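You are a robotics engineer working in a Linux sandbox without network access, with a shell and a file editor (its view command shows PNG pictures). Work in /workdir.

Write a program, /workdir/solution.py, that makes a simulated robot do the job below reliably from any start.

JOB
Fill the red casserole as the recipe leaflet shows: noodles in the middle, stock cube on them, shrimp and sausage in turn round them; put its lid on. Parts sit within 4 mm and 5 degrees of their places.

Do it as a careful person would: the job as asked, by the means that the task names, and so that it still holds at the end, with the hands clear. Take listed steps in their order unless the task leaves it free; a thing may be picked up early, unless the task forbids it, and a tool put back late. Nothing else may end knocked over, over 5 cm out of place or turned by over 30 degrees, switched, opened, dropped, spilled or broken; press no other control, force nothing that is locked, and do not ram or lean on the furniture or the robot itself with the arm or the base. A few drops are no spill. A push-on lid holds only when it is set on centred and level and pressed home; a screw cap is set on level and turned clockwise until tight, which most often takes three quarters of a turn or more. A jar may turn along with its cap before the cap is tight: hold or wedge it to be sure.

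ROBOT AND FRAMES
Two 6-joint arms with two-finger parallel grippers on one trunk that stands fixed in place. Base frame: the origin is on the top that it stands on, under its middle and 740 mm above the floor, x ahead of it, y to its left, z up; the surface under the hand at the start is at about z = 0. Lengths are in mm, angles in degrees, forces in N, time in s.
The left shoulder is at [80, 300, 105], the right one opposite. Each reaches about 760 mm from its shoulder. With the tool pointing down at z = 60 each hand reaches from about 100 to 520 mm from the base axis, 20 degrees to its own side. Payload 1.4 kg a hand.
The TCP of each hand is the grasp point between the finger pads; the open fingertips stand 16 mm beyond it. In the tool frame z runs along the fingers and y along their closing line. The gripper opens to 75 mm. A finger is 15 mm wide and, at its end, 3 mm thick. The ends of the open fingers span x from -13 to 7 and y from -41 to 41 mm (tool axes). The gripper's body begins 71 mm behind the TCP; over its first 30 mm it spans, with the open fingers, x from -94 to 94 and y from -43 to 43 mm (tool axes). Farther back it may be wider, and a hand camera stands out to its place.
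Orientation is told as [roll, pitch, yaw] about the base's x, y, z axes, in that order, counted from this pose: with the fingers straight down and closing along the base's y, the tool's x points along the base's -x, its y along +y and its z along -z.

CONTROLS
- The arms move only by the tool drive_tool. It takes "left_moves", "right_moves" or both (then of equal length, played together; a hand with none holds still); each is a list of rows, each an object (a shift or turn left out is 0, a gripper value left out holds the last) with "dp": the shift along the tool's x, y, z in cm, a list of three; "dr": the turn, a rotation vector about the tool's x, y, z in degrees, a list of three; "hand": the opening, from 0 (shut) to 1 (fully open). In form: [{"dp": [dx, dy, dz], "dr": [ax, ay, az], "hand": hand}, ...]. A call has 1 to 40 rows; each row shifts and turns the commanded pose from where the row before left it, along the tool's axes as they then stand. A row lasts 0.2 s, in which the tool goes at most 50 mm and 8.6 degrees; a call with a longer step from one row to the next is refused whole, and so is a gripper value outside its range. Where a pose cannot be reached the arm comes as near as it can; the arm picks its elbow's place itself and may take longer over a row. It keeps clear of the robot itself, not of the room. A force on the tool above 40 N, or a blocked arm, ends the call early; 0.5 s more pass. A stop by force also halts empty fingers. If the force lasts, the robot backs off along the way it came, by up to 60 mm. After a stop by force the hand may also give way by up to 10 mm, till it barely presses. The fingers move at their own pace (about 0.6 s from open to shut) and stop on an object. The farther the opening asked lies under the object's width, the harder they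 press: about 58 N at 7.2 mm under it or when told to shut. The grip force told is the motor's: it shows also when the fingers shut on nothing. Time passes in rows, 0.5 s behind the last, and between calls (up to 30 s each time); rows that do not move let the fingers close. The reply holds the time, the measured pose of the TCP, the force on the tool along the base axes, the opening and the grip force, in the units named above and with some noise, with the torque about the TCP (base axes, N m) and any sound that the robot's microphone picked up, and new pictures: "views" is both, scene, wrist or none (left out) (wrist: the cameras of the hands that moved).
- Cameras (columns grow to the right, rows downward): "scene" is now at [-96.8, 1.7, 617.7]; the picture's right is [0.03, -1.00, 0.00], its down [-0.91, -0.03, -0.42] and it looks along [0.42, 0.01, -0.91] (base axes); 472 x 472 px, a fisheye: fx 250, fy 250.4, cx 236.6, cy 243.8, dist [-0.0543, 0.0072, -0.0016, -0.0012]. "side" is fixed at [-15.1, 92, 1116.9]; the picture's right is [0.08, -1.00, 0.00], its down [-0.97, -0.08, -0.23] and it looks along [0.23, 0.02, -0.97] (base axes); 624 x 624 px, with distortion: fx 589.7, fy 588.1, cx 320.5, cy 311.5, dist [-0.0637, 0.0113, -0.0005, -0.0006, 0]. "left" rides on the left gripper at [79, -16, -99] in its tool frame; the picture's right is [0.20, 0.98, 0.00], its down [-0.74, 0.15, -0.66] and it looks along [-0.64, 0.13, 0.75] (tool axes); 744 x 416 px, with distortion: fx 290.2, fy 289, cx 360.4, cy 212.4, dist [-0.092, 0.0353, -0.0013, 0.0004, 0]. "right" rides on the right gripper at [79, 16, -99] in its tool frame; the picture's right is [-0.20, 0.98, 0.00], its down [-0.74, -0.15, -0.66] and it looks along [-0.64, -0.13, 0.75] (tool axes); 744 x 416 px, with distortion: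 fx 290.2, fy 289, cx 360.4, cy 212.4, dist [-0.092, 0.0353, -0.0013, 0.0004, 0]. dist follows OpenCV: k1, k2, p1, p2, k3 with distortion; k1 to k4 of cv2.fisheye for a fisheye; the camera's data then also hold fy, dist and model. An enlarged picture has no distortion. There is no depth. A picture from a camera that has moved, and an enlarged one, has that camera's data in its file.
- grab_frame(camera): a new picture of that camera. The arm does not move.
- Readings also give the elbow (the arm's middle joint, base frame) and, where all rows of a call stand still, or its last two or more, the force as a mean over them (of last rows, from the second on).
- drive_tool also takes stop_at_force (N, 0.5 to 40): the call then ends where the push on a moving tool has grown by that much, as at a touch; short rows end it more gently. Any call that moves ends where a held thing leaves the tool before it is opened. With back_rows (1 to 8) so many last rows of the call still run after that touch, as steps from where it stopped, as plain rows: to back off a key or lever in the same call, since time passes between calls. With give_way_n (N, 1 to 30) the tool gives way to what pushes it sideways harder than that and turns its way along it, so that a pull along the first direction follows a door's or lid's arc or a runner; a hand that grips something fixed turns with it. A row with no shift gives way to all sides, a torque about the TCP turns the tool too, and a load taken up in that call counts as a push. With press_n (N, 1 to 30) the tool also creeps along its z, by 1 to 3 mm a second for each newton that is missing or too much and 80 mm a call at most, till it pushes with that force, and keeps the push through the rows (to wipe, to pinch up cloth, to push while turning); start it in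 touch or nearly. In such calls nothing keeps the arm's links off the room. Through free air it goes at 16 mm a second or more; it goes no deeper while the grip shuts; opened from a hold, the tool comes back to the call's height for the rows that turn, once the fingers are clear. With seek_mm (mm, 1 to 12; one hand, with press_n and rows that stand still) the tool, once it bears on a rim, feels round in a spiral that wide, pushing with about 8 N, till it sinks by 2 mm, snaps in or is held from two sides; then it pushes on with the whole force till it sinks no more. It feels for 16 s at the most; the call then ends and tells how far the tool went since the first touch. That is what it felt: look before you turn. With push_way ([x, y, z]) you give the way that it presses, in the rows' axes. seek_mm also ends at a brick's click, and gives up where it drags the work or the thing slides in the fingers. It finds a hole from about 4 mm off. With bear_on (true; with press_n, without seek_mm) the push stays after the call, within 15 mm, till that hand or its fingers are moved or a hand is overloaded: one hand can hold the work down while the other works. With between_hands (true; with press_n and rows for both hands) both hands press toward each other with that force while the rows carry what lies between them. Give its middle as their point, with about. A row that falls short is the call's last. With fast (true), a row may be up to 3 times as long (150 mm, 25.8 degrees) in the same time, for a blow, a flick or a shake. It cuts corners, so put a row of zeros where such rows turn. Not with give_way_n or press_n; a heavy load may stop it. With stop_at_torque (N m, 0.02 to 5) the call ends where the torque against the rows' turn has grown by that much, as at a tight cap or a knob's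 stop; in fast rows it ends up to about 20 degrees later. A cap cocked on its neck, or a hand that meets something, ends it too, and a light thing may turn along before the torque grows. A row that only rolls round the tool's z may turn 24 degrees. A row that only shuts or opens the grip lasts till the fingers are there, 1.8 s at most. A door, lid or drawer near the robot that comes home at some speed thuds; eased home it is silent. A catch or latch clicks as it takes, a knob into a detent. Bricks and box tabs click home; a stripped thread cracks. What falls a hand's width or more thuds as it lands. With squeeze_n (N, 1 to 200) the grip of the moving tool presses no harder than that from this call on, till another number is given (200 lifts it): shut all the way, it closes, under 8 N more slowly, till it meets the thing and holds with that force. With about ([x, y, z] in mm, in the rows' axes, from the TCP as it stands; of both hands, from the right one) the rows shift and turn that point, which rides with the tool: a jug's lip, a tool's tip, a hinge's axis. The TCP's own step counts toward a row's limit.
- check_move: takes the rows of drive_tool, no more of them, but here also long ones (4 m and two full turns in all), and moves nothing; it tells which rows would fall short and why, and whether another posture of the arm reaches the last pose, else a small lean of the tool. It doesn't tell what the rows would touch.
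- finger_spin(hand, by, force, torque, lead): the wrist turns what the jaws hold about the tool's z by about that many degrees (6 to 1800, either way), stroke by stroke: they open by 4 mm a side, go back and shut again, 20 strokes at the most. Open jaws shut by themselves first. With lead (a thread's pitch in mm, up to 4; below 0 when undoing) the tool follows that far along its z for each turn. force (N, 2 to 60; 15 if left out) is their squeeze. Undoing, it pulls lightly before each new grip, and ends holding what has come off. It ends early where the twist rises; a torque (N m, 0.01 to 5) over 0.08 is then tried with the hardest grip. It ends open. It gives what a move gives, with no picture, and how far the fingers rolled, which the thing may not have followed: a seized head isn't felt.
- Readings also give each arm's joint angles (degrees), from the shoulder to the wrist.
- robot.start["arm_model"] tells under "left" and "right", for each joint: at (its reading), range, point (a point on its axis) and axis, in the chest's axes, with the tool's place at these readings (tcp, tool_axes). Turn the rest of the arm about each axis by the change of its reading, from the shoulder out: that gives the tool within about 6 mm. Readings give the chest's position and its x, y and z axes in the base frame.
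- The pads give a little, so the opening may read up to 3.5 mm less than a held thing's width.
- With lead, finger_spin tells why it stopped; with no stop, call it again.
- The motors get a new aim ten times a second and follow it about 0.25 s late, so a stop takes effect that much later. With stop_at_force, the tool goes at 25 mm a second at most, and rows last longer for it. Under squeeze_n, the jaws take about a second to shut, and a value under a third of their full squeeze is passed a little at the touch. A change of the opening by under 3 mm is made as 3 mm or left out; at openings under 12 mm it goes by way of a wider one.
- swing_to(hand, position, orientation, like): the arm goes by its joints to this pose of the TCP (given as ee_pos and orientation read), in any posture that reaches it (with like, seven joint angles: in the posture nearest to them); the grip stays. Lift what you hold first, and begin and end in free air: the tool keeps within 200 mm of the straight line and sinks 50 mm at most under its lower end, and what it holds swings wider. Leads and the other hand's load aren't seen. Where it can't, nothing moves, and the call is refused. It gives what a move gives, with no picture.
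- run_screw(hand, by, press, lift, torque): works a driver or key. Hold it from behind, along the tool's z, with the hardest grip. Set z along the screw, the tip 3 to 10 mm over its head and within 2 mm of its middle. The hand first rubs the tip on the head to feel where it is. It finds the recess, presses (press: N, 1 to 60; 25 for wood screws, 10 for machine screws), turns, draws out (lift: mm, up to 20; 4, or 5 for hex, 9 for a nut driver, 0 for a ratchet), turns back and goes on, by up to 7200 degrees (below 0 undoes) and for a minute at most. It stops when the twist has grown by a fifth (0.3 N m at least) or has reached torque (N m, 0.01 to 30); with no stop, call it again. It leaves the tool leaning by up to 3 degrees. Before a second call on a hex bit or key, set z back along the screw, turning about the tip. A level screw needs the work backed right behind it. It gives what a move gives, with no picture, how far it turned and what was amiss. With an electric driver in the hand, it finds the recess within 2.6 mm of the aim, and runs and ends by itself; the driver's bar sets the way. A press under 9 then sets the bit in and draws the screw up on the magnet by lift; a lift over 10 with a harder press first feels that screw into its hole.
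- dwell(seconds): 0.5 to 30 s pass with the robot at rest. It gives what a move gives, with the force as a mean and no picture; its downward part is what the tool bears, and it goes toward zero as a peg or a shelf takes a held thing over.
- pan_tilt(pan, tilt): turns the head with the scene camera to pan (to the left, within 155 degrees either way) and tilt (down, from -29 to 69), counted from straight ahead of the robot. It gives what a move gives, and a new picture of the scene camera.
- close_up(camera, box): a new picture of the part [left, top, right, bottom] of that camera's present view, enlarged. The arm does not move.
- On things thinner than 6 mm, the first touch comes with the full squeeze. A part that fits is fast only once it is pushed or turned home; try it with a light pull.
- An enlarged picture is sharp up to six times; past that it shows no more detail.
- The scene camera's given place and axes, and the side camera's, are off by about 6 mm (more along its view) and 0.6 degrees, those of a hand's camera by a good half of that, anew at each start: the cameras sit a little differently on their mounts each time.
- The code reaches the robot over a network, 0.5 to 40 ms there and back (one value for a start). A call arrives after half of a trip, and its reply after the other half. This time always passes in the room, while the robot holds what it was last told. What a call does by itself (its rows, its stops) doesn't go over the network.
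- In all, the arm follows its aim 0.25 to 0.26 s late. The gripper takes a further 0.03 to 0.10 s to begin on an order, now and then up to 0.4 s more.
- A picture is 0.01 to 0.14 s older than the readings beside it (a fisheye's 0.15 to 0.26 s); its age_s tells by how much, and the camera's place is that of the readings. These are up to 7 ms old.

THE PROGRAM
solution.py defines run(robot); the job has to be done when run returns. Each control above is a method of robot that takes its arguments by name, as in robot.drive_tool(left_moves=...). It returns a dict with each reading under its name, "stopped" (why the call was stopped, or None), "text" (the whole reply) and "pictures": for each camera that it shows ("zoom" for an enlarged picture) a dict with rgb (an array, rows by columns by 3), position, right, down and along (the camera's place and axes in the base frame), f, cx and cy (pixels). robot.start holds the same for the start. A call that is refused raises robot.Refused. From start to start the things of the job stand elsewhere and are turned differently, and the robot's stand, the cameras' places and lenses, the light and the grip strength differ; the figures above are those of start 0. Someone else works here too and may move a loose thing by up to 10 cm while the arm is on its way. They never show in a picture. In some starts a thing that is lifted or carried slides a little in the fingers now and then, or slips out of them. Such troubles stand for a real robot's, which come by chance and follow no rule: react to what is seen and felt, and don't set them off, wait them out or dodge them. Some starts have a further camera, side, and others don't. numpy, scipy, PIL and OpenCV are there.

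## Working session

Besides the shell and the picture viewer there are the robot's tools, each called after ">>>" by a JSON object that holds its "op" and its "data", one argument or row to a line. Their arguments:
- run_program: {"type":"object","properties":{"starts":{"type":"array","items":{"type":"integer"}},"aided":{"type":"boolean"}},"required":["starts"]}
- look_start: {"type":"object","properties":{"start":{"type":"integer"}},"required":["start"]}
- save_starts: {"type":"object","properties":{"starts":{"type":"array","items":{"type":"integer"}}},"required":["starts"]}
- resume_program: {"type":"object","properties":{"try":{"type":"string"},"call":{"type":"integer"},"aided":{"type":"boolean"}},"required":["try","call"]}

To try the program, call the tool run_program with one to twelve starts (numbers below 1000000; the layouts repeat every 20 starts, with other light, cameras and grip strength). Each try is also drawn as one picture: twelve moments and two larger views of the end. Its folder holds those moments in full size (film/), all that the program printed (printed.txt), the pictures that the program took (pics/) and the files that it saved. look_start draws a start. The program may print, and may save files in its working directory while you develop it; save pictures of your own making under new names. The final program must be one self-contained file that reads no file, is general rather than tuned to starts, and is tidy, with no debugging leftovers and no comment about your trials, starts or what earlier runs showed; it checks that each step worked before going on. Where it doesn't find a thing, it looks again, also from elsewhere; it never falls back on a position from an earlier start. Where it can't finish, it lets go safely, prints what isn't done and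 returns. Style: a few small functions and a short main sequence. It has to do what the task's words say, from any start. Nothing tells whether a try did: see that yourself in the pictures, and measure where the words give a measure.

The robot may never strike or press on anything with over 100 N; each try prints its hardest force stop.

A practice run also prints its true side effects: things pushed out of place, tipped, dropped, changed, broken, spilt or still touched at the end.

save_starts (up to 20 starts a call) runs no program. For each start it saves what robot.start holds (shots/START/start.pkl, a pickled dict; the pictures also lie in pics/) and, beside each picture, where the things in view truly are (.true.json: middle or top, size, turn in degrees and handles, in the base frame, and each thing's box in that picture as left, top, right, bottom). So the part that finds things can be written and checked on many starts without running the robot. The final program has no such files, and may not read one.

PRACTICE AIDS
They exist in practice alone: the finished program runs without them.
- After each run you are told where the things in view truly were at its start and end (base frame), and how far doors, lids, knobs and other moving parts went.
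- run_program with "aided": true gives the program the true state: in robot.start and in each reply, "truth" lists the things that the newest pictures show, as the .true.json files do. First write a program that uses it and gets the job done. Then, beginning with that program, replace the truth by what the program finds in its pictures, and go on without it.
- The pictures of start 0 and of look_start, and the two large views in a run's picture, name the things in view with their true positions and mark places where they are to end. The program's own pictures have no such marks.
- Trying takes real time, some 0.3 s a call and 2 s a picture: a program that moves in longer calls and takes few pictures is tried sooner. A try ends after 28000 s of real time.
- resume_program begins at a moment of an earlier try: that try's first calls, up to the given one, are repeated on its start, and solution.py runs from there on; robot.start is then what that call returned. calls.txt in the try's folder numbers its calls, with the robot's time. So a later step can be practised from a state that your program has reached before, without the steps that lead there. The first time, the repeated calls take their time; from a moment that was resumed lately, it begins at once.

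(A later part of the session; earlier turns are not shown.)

```bash
cd /workdir && cat src/f_plan.py src/g_scene.py; cat ed.py s.sh b.sh build.sh
```

```text
# ---------------------------------------------------------------- planning

TRAVEL_Z = 125.0
HOVER = 28.0
TAKING_GAP, LEAVING_GAP = 5.5, 3.5     # between each finger and the thing
TOUCHING = 70                          # the cost of a grasp at which the hand has no room left
STAND = [Solid(shift(), (45, 45, 700), 45)] + [
    Solid(shift(60, y, z), half, rounding) for y in (300, -300)
    for z, half, rounding in ((0, (42, 112, 52), 12), (25, (55, 55, 25), 55), (95, (74, 74, 42), 74),
                              (175, (60, 60, 45), 60))]


def hand_points(arm, opening):
    """Points on the gripper in the tool's axes, and the room that each is given for what is not known exactly."""
    points = list(grid((-94, -60, -26, 7), (-43, 0, 43), (-66, -100))) + [(40, 0, -95)]
    points += list(apply(arm.mount, grid((-11, 11), (-11, 11), (0, -22))))
    points += list(np.vstack([circle(32, z, 8) for z in (-135, -180)]) - [44, 0, 0])
    for side, rise in product((1, -1), (0, 6, 13, 20, 28, 36, 44, 52, 60, 68, 75)):
        outer = opening / 2 + np.interp(rise, (0, 28, 75), (3, 5.5, 23))
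        back = np.interp(rise, (0, 53, 71), (-6, -52, -94))
        points += [(x, side * outer, 16 - rise) for x in np.linspace(back, 7, 3)]
    points = np.array(points)
    return points, np.interp(-points[:, 2], (0, 55, 66), (0, 1, 6))


def casserole_distance(pot, points):
    local = apply(inv(pot), points)
    z = np.minimum(local[..., 2], RIM_Z)
    radius = norm(local[..., :2], axis=-1)
    beside = np.maximum(np.interp(z, (FLOOR_Z, RIM_Z), (101, 106.5)) - radius, radius - 113)
    return np.where(local[..., 2] > RIM_Z, np.hypot(np.maximum(beside, 0), local[..., 2] - z), beside)


def room_to(solids, poses, hand, margin):
    points = apply(poses, hand)
    room = np.full(points.shape[:-2], 20.)
    for solid in solids:
        near = (solid.distance(poses[..., :3, 3]) < 230) & (points[..., 2].min(-1) < solid.corners()[:, 2].max() + 20)
        if near.any():
            room[near] = np.minimum(room[near], (solid.distance(points[near]) - margin).min(-1))
    return room


def clearance(arm, scene, poses, opening, without=None):
    """The least room round the hand at each pose. The robot's body is known roughly, so lack of room counts less."""
    hand, margin = hand_points(arm, opening)
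    points = apply(poses, hand)
    as_read = np.nan_to_num(forward(arm.origin, inverse(arm.shoulder, poses) - arm.flaws[2]))
    to_body = room_to(STAND, as_read, hand, 0)
    solids = scene.fixtures() + [thing.solid for thing in scene.things if thing is not without]
    wrist = apply(poses, [[-44, 0, -166]])[..., 0, :2] - arm.shoulder[:2, 3]
    return np.min([(np.minimum(casserole_distance(scene.pot, points), points[..., 2] + 4) - margin).min(-1),
                   room_to(solids, poses, hand, margin), np.maximum(to_body, (to_body + 16) / 3),
                   norm(wrist, axis=-1) - 105], axis=0)


def raised(poses, height):
    """The poses drawn back upward within the plane of the fingers."""
    closing = poses[..., :3, 1]
    way = [0, 0, 1] - closing * closing[..., 2:]
    return shift(*np.moveaxis(way / way[..., 2:] * np.asarray(height)[..., None], -1, 0)) @ poses


def within_reach(arm, poses):
    """Tips the tool outward about its grasp point wherever the arm cannot hold it as asked."""
    poses = poses.copy()
    for _ in range(25):
        short = arm.spare(inverse(arm.shoulder, poses)) < 0
        if not short.any():
            break
        x, y, z = poses[short][:, :3, 3].T
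        pivot = shift(x, y, z) @ turn('z', np.degrees(np.arctan2(y - arm.origin[1, 3], x - arm.origin[0, 3])))
        poses[short] = pivot @ turn('y', -2) @ inv(pivot) @ poses[short]
    return poses


def way_up(arm, poses, heights):
    """The poses at some heights above the given ones, giving the shoulders more room the higher they are."""
    poses = np.array([raised(poses, height) for height in heights])
    x, y, z = np.moveaxis(poses[..., :3, 3], -1, 0)
    x, y = x - 60, y - np.copysign(300, y)
    stretch = np.maximum(np.interp(z, (52, 105), (80, 175)) / np.hypot(x, y) - 1, 0)
    return within_reach(arm, shift(x * stretch, y * stretch) @ poses)


def column(arm, pose, top=TRAVEL_Z):
    """The joint angles on the way up from a pose."""
    return inverse(arm.shoulder, way_up(arm, pose, np.linspace(0, max(top - pose[2, 3], 0), 9)))


def travel(arm, scene, goal, step=40):
    """Goes over everything to the given joint angles, drawn in at either end where the way is not free."""
    def drawn_in(joints):
        return np.r_[joints[0], -10, 85, np.clip(joints[1:4].sum() - 75, 40, 84), joints[4:]]

    def route(corners):
        path = np.vstack([np.linspace(a, b, 8)[1:] for a, b in zip(corners, corners[1:])])
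        poses = forward(arm.shoulder, path)
        poses[:, 2, 3] = np.maximum(poses[:, 2, 3], min(TRAVEL_Z, poses[-1, 2, 3], arm.pose[2, 3]))
        poses = within_reach(arm, poses)
        path = inverse(arm.shoulder, poses)
        room = clearance(arm, scene, poses[:-1], arm.opening).min() if arm.spare(path).min() > -3 else -99
        return min(room, 15), path

    start = arm.joints
    ways = ([], [drawn_in(start)], [drawn_in(goal)], [drawn_in(start), drawn_in(goal)])
    room, path = max((route([start, *way, goal]) for way in ways), key=lambda option: option[0])
    if room < 0:
        raise Trouble(f'the {arm.name} arm has no free way')
    arm.follow(path, step)


def rise(arm, top=TRAVEL_Z):
    for _ in range(3):
        try:
            if arm.pose[2, 3] < top - 8:
                arm.follow(column(arm, arm.pose, top)[1:], 14)
            return
        except Hindered:
            arm.back_away()


def park(arm, scene):
    if np.abs(arm.joints - arm.parked).max() > 9:
        rise(arm)
        travel(arm, scene, arm.parked)


@dataclass(eq=False)
class Grasp:
    pose: np.ndarray     # of the tool in the thing's axes
    width: float
    cost: float = 0
    least: float = 0     # the opening below which the fingers hold it badly or not at all


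@cache
def grasps(kind, rough=False):
    """Ways to hold a thing: the fingers close across it and are tipped about the closing line."""
    options = []
    yaws = kind.grip_yaws + kind.rough_yaws * rough
    leans = (0, -8, 8) if kind is SAUSAGE else (0,)
    for yaw, tilt, lean in product(yaws, (0, -12, 12, -20, 20, -28, 28, -34, -41, -47), leans):
        points = apply(turn('z', -yaw), np.vstack(kind.pieces))
        low, high = points[:, 1].min(), points[:, 1].max()
        width = min(high - low, 75 - 2 * TAKING_GAP)
        middle = (points[points[:, 1] < low + .7].mean(0) + points[points[:, 1] > high - .7].mean(0)) / 2
        hand = turn('x', lean) @ turn('y', 180 + tilt) @ shift(x=4 * np.sin(np.radians(tilt)))
        foot = apply(hand, grid((-6, 7), (-width / 2 - 4, width / 2 + 4), (16,)))[:, 2].min()
        back = (kind.tip_gap - kind.half[2] - foot) / hand[2, 2]
        pose = turn('z', yaw) @ shift(.7 * middle[0], (low + high) / 2) @ hand @ shift(z=back)
        cost = (tilt / 20) ** 2 + abs(lean) * .7 + abs((yaw + 45) % 90 - 45) / 5
        if yaw in kind.grip_yaws:
            options.append(Grasp(pose, width, cost, width - 5.5))
        else:
            options.append(Grasp(pose, width, cost + 8, 2 * min(kind.half[:2]) - 7))
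    return options


def grasp_costs(arm, scene, frames, options, gap, thing):
    """How awkward each grasp is at each of the thing's frames, with the fingers `gap` off its sides."""
    poses = frames[:, None] @ np.array([grasp.pose for grasp in options])
    level_up_to = 60 if thing and thing.kind is KNOB else HOVER / 2
    spare = np.minimum(*(arm.spare(inverse(arm.shoulder, raised(poses, height))) for height in (0, level_up_to)))
    costs = np.full(spare.shape, np.inf)
    for width in {round(grasp.width) for grasp in options}:
        live = (spare > 1) & (poses[..., 2, 2] < -.6) & [round(grasp.width) == width for grasp in options]
        if live.any():
            ladder = way_up(arm, poses[live], (0, HOVER, 60, 95))
            room = clearance(arm, scene, ladder, width + 2 * gap, thing)
            free = (arm.spare(inverse(arm.shoulder, ladder)).min(0) >= 0) & (room[1:].min(0) > 0) & (room[0] > -9)
            costs[live] = np.where(free, 40 * np.exp(-room.min(0) / 2.5) + 6 * np.exp(-spare[live] / 4), np.inf)
    return costs + (slant(poses @ DOWN) / 40) ** 2


def overhead(arm, scene, point, distances=(230, 260, 300), bearings=(25, 0)):
    """The cost of the posture that shows a point most nearly from above, and that posture."""
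    oblique, spin, distance, bearing = grid(range(-30, 50, 5), range(-90, 91, 30), distances, bearings).T
    swing = np.degrees(np.arctan2(point[1] - arm.origin[1, 3], point[0] - arm.origin[0, 3]))
    sight = shift(*point) @ turn('z', swing) @ turn('y', 180 - oblique) @ turn('z', spin) @ shift(z=-distance)
    poses = sight @ turn('y', bearing) @ turn('x', 7 * arm.side) @ shift(*-arm.lens[:3, 3])
    joints = inverse(arm.shoulder, poses)
    good = (arm.spare(joints) > 2) & (poses[:, 2, 3] > TRAVEL_Z - 15)
    good[good] = clearance(arm, scene, poses[good], 75) > 12
    costs = np.where(good, np.abs(oblique) + distance / 20 + np.abs(spin) / 15 - bearing / 2 + 12, np.inf)
    return costs.min(), joints[costs.argmin()]


@dataclass(eq=False)
class Move:
    cost: float
    thing: Thing
    arm: Arm
    frame: np.ndarray    # the thing's pose, turned as the grasp takes it
    grasp: Grasp
    goal: np.ndarray     # where that frame is to be set down

    @property
    def tool(self):
        return self.frame @ self.grasp.pose

    @property
    def opening(self):
        return self.grasp.width + 2 * TAKING_GAP

    @cached_property
    def allowed(self):
        return self.arm.allowed(column(self.arm, self.tool)[::-1], self.opening)


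@dataclass(eq=False)
class Load:
    thing: Thing
    hold: np.ndarray     # its pose in the tool's axes
    width: float
    origin: np.ndarray   # where it was taken from


def possible_moves(arm, scene, thing, goals, onward=0, rough=False):
    """The least awkward ways for an arm to take a thing to one of some goals, each of which has a further cost."""
    options, frames = grasps(thing.kind, rough), thing.pose @ alike(thing.kind)
    taking = grasp_costs(arm, scene, frames, options, TAKING_GAP, thing) + [grasp.cost for grasp in options]
    tools = frames[:, None] @ np.array([grasp.pose for grasp in options])
    for move in thing.failed:
        taking += 3 + (move.arm is arm) * (8 + 25 * ((tools[..., :3, :3] * move.tool[:3, :3]).sum((2, 3)) > 2.85))
    order = taking.min(0).argsort()[:np.clip(np.isfinite(taking.min(0)).sum(), 1, 60)]
    options, taking = [options[number] for number in order], taking[:, order]
    leaving = grasp_costs(arm, scene, goals, options, LEAVING_GAP, thing) + np.reshape(onward, (-1, 1))
    costs = taking + leaving.min(0) + overhead(arm, scene, thing.middle)[0] / 8 + 10 * (1 - thing.quality)
    return [Move(costs[way, number], thing, arm, frames[way], options[number], goals[leaving[:, number].argmin()])
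            for way, number in zip(*np.unravel_index(costs.argsort(None)[:90], costs.shape))
            if costs[way, number] < np.inf]


def free_spots(scene, thing, count=4):
    """Roomy places on the board or the table, neither too near the robot nor too far, as poses of their ground."""
    points = grid(range(150, 460, 15), np.arange(-130, 330, 15) + scene.board[1, 3], (10,))
    solids = STAND + scene.walls + [other.solid for other in scene.things if other is not thing]
    solids += [Solid(pose, (radius, radius, 99), radius) for pose, radius in ((scene.pot, 140), (scene.lid, 120))]
    room = np.min([solid.distance(points) for solid in solids], axis=0) - max(thing.kind.half)
    off_edge = np.abs(Solid(scene.board, BOARD[:2] + (999,)).distance(points)) - max(thing.kind.half)
    worth = np.minimum(room, 35) + 3 * np.minimum(off_edge - 8, 0) - norm(points[:, :2] - [290, -20], axis=1) / 12
    spots = []
    for _ in range(count):
        best = points[np.where(room > 8, worth, worth - 999).argmax()]
        spots.append(shift(*best[:2], scene.ground(best, thing.kind)))
        worth = worth - 999 * (norm(points - best, axis=1) < 60)
    return np.array(spots)


def resting(kind, spots, tipped=0):
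    """The poses, by spot and in twelve turns, of a thing that is tipped about its y and just touches the ground."""
    lowest = apply(turn('y', tipped), np.vstack(kind.pieces))[:, 2].min() if tipped else -kind.half[2]
    return spots[:, None] @ turn('z', np.arange(0, 360, 30)) @ shift(z=-lowest) @ turn('y', tipped)


def detours(arms, movers, scene, thing, goals):
    """Moves to a free spot, from which the thing is easier to take on; a fallen thing is stood up there if it can be."""
    kind, spots = thing.kind, free_spots(scene, thing)
    options, frames = grasps(kind.family), resting(kind.family, spots).reshape(-1, 4, 4)
    onward = np.min([(grasp_costs(arm, scene, frames, options, TAKING_GAP, thing)
                      + grasp_costs(arm, scene, goals, options, LEAVING_GAP, thing).min(0)).min(1)
                     for arm in arms], axis=0).reshape(len(spots), -1, 12 // np.gcd(12, kind.family.turns))
    onward = np.broadcast_to(onward.min((1, 2) if kind.upright else 1, keepdims=True), onward.shape).ravel()
    ways = ((-64, 15), (64, 15), (-56, 30), (56, 30), (0, 70)) if kind.upright else ((0, 15),)
    stops = np.vstack([resting(kind, spots, tipped).reshape(-1, 4, 4) for tipped, _ in ways])
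    costs = np.concatenate([onward + cost for _, cost in ways])
    return [move for arm in movers for move in possible_moves(arm, scene, thing, stops, costs, rough=True)]


def choose_move(arms, movers, scene, things, goals):
    """The best move of one of the things by one of the movers: straight to a goal if that is easy, else a detour."""
    def best(limit):
        return next((move for move in sorted(moves, key=lambda move: move.cost)
                     if move.cost < limit and move.allowed), None)

    moves = [move for thing, arm in product(things, movers) if not thing.kind.upright
             for move in possible_moves(arm, scene, thing, goals)]
    if not best(45) and things[0].kind is not KNOB:
        moves += [move for thing in things for move in detours(arms, movers, scene, thing, goals)]
    if not best(np.inf):
        raise Trouble(f'the {things[0].kind.name} is out of reach')
    return best(np.inf)


# ---------------------------------------------------------------- the survey by the head's camera

PLAN = np.stack(np.meshgrid(np.arange(-100, 900, 2.), np.arange(-750, 850, 2.), 0, indexing='ij'), -1)[:, :, 0]
BOARD = (150, 100, 4.5)
CASSEROLE = lathe((108, 0), (115, RIM_Z))


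def from_above(view, image, z):
    return np.nan_to_num(view.sample(image, PLAN + [0, 0, z]))


def paleness(view):
    """0 on the wooden table, 1 on what is white, grey or black."""
    blue = view.logs @ np.float32([0, -1, 1])
    table = view.sample(blue, PLAN[20:140:4, 200:600:4])
    return np.clip((blue - np.nanpercentile(table, 30)) / .1 - .4, 0, 1)


def locate(*looks, yaws=(0,)):
    """The pose at which some plan views best show their patterns of 1 and -1."""
    offsets = np.arange(-190, 191, 2)
    local = grid(offsets, offsets, [0]).reshape(len(offsets), -1, 3)
    options = []
    for yaw in yaws:
        scores = 0
        for plan, pattern in looks:
            template = np.float32(pattern(apply(turn('z', -yaw), local)))
            template /= np.where(template > 0, (template > 0).sum(), (template < 0).sum())
            scores += cv2.filter2D(plan, -1, template, borderType=cv2.BORDER_CONSTANT)
        _, score, _, (column, row) = cv2.minMaxLoc(scores)
        options.append((score, shift(*PLAN[row, column]) @ turn('z', yaw)))
    return max(options, key=lambda option: option[0])[1]


def ring(radius, width):
    def pattern(points):
        inward = radius - norm(points, axis=-1)
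        return 1. * (np.abs(inward) < width / 2) - ((inward > width) & (inward < width + 20))
    return pattern


def dot(points):
    radius = norm(points, axis=-1)
    return 1. * (radius < 13) - ((radius > 24) & (radius < 50))


def slab(points):
    distance = Solid(shift(), BOARD[:2] + (99,)).distance(points)
    return 1. * ((distance < 0) & (distance > -25)) - ((distance > 0) & (distance < 14))


def find_casserole(wide, look):
    """The casserole's pose from its red rim and its handles."""
    pot = locate((from_above(wide, np.clip(wide.warmth / .2, 0, 1), RIM_Z), ring(RIM_RADIUS, 6)))
    view = look(apply(pot, circle(160, RIM_Z)))
    spins = turn('z', np.arange(-180, 0, 2))
    darkness = np.nanmean(view.sample(handle_image(view), apply(pot @ spins, handle_marks()[0])), axis=1)
    pot, marks = fit_casserole(view, pot @ spins[np.nanargmax(darkness)], 10, [10, 10, 6, .4, .4, 4])
    if marks.shape[1] < 60:
        raise Trouble('the casserole is not in sight')
    return pot


def find_leaflets(wide, pot, board):
    """The leaning leaflets and the wall, from where the bare table ends, and the wall's x."""
    plain, pale = from_above(wide, np.abs(wide.warmth) < .05, 0) > .5, from_above(wide, paleness(wide), 0) > .5
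    wood, paper = np.uint8(plain & ~pale), plain & pale
    _, labels, stats, _ = cv2.connectedComponentsWithStats(cv2.morphologyEx(wood, cv2.MORPH_OPEN, np.ones((4, 4))))
    x, y = PLAN[:, 0, 0], PLAN[0, :, 1]
    far = (((labels > 0) & (stats[labels, cv2.CC_STAT_AREA] > 700)) * x[:, None]).max(0)
    foot = np.percentile(far[np.abs(y - pot[1, 3]) < 170], 80)
    gap = (paper[(x > foot + 8) & (x < foot + 24)].mean(0) < .4) & (np.abs(y - board[1, 3]) < 190)
    gap = cv2.morphologyEx(np.uint8(gap), cv2.MORPH_OPEN, np.ones((25, 1))).ravel() > 0
    if not gap.any():
        return [leaning(foot, -900, 900)], foot
    wall = np.percentile(far[gap], 70)
    return [leaning(foot, y[gap].max(), 900), leaning(foot, -900, y[gap].min()),
            Solid(shift(wall + 50), (50, 900, 400))], wall


def leaning(foot, right, left):
    return Solid(shift(foot, (right + left) / 2) @ turn('y', 27.5) @ shift(60, 0, 153), (60, (left - right) / 2, 153))


class Scene:
    """Where everything is. Heights count from what the casserole stands on."""

    def __init__(self, robot):
        self.robot = robot
        self.head = camera_pose(robot.pan_tilt(pan=0, tilt=55)['pictures']['scene'])
        self.correction, self.things = np.eye(4), []
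        self.vantage = None      # the arm that last looked into the casserole, from how far, and its correction
        wide = self.look()
        seen = find_casserole(wide, self.look)
        self.correction = shift(z=-seen[2, 3])
        self.pot = levelled(self.correction @ seen)
        wide = self.look()
        self.find_board_and_lid(wide)
        self.walls, self.depth = find_leaflets(wide, self.pot, self.board)
        unsurveyed = self.board[1, 3] - 500, self.lid[1, 3] + 350
        self.walls += [Solid(shift(500, y), (370, 200, height)) for y, height in zip(unsurveyed, (170, 100))]

    def look(self, points=None):
        picture = close_up(self.robot, 'scene', self.correction @ self.head, points)
        return View(picture, self.correction @ camera_pose(picture))

    def find_board_and_lid(self, wide):
        pale, dark = paleness(wide), np.clip(-wide.contrast([1, 0, 0]) / .6 - .3, 0, 1)
        self.board = locate((from_above(wide, pale * (dark < .15), 9), slab), yaws=range(-12, 13, 2))
        self.lid = locate((from_above(wide, np.maximum(pale, np.minimum(2 * dark, 1)), 12), ring(LID_RADIUS - 5, 9)),
                          (from_above(wide, dark, KNOB_Z), dot))

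    def inside(self, point):
        return norm(point[:2] - self.pot[:2, 3]) < RIM_RADIUS

    def contents(self):
        return [thing for thing in self.things if self.inside(thing.middle)]

    def ground(self, point, kind):
        """The height of what a thing at this point stands on."""
        if kind is KNOB:
            return KNOB_Z - KNOB.half[2] + SEAT_Z * (norm(point[:2] - self.pot[:2, 3]) < 2 * RIM_RADIUS - 30)
        if self.inside(point):
            below = [thing.solid.distance([[*point[:2], thing.middle[2]]]) < 3
                     for thing in self.contents() if thing.kind is NOODLES and kind is not NOODLES]
            return FLOOR_Z + 2 * NOODLES.half[2] * any(below)
        beyond_board = Solid(self.board, BOARD[:2] + (999,)).distance([point])[0]
        return BOARD[2] * (int(beyond_board < 0) + int(beyond_board < .7 * min(kind.half[:2])))

    def may_tip(self, thing):
        """Whether a thing lies across the board's edge."""
        return abs(Solid(self.board, BOARD[:2] + (999,)).distance([thing.middle])[0]) < max(thing.kind.half) + 5

    def unhidden(self, view, thing):
        """The view without the parts in which other things or the casserole's wall may hide a thing."""
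        blocks = [shape for other in self.things for shape in other.shapes(1.5)
                  if other is not thing and other.middle[2] + other.kind.half[2] > thing.middle[2]]
        if not self.inside(thing.middle):
            blocks.append(apply(self.pot, CASSEROLE))
        elif not self.inside(view.pose[:3, 3]) and thing.middle[2] < RIM_Z:
            view.clear &= view.silhouette([apply(self.pot, circle(RIM_RADIUS - 5, RIM_Z))])
        view.clear &= ~view.silhouette(blocks)
        return view

    def fixtures(self):
        """What the hand keeps clear of, besides the loose things and the casserole's wall."""
        handles = [Solid(self.pot @ shift(0, y, HANDLE_Z), (37, 21, 8), 10) for y in (131, -131)]
        return self.walls + handles + [Solid(self.board, BOARD[:2] + (5,)),
                                       Solid(self.lid, (LID_RADIUS, LID_RADIUS, 32), LID_RADIUS)]

    def new_things(self, view, known):
        """The things on the table that a view shows whole, besides those known."""
        hidden = [wall.corners() for wall in self.walls] + [apply(self.pot, CASSEROLE)]
        hidden += [shape for thing in known for shape in thing.shapes(2)]
        found = find_things(view, view.clear & ~view.silhouette(hidden), self.ground)
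        return [thing for thing in found if view.shows(np.vstack(thing.shapes(8))).all()]

    def scan(self, y, known):
        """Adds the things on a strip of the table to those known."""
        for near in (60, (self.depth - 20) / 2):
            view = self.look(grid((near, near + (self.depth + 20) / 2), (y - 190, y + 190), (15,)))
            known = known + self.new_things(view, known)
        return known

    def follow_casserole(self, wide):
        """Notes where the casserole is now; tells whether it has been moved."""
        pot = levelled(find_casserole(wide, self.look))
        pot = min(pot @ turn('z', [0, 180]), key=lambda pose: difference(pose, self.pot)[1]) @ shift(z=-pot[2, 3])
        if np.less(difference(pot, self.pot), (3, 2)).all():
            return False
        for thing in self.contents():
            thing.pose = pot @ inv(self.pot) @ thing.pose
        self.pot = pot
        return True

    def survey(self):
        """Finds the things on the table anew; those that have not moved keep what the hands have learnt of them."""
        wide, contents = self.look(), self.contents()
        self.follow_casserole(wide)
        self.find_board_and_lid(wide)
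        found = []
        for y in self.board[1, 3] + np.array([-45, 250, 530, -200]):
            found = self.scan(y, found)
            families = [thing.kind.family for thing in found + contents]
            if all(families.count(kind) >= len(places) for kind, places in RECIPE):
                break
        for number, thing in enumerate(found):
            thing.surveyed = thing.pose
            for old in self.things:
                if old.kind.family is thing.kind.family and old.surveyed is not None:
                    if norm((old.surveyed - thing.pose)[:2, 3]) < 2.5:
                        found[number] = old
        self.things = found + contents
def sub(f,a,b,n=1):
    f='/workdir/src/'+f if '/' not in f else f
    s=open(f).read();assert s.count(a)>=1,(f,a);open(f,'w').write(s.replace(a,b) if n==0 else s.replace(a,b,n))
def between(f,a,b,new):
    f='/workdir/src/'+f if '/' not in f else f
    s=open(f).read();i=s.index(a);j=s.index(b,i) if b else len(s);open(f,'w').write(s[:i]+new+s[j:])
#!/bin/bash
# short log of a run: s.sh RUN [from to]
f=runs/$1/dbg.txt; [ -f $f ] || f=runs/$1/printed.txt
awk -v a=${2:-0} -v b=${3:-99999} '{n=substr($1,2)+0; if(n>=a&&n<=b) print}' $f | sed -E 's/^\[([0-9]+) [0-9]+\]/\1/; s/ +/ /g; s/\[ /[/g; s/ \]/]/g; s/noodle block/noodle/; s/stock cube/cube/; s/-0\. /0 /g; s/-0\.\]/0]/g; s/\. / /g; s/\.\]/]/g' | cut -c1-${W:-170}
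#!/bin/bash
cd /workdir; ./build.sh src/[a-i]_*.py src/z_debug.py && python3 -m pyflakes solution.py 2>/dev/null | grep -v "redefinition\|multiple"; date
#!/bin/bash
# usage: build.sh extra-files...   (core parts + given files -> solution.py)
cd /workdir; cat "$@" > solution.py; python3 -c "import ast;ast.parse(open('solution.py').read())"
```

```bash
cd /workdir && ls runs | tail -5 && ls runs/$(ls runs | tail -1) | head -20; grep -rn "def settle" runs/*/solution.py 2>/dev/null | tail -3; ls *.py | tr '\n' ' '; ls old* bak* 2>/dev/null
```

```text
024_start7
025_start2
025_start7
026_start2
027_start4
calls.txt
film
film.png
pics
printed.txt
solution.py
runs/025_start7/solution.py:381:    def settle(self, pose, within=1.0):
runs/026_start2/solution.py:381:    def settle(self, pose, within=1.0):
runs/027_start4/solution.py:381:    def settle(self, pose, within=1.0):
cam.py col.py ed.py exrings.py fitm.py kin.py lag.py leaf.py lg.py lg2.py lib0.py lib1.py lib2.py mont.py ring.py solution.py stair.py surv.py t1.py t10.py t11.py t12.py t13.py t14.py t15.py t16.py t17.py t18.py t19.py t2.py t20.py t21.py t22.py t23.py t24.py t25.py t26.py t27.py t28.py t29.py t3.py t30.py t31.py t32.py t33.py t34.py t35.py t36.py t37.py t38.py t39.py t4.py t40.py t41.py t42.py t43.py t44.py t45.py t46.py t47.py t48.py t49.py t5.py t50.py t51.py t52.py t53.py t54.py t6.py t7.py t8.py t9.py t_cal.py t_cal2.py t_cal3.py t_fine.py t_k.py t_plan.py t_probe.py t_probe2.py t_probe3.py tr.py x_aided.py x_cal.py x_ctrl.py x_fine.py x_push.py x_self.py x_self2.py x_shrimp.py 
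```

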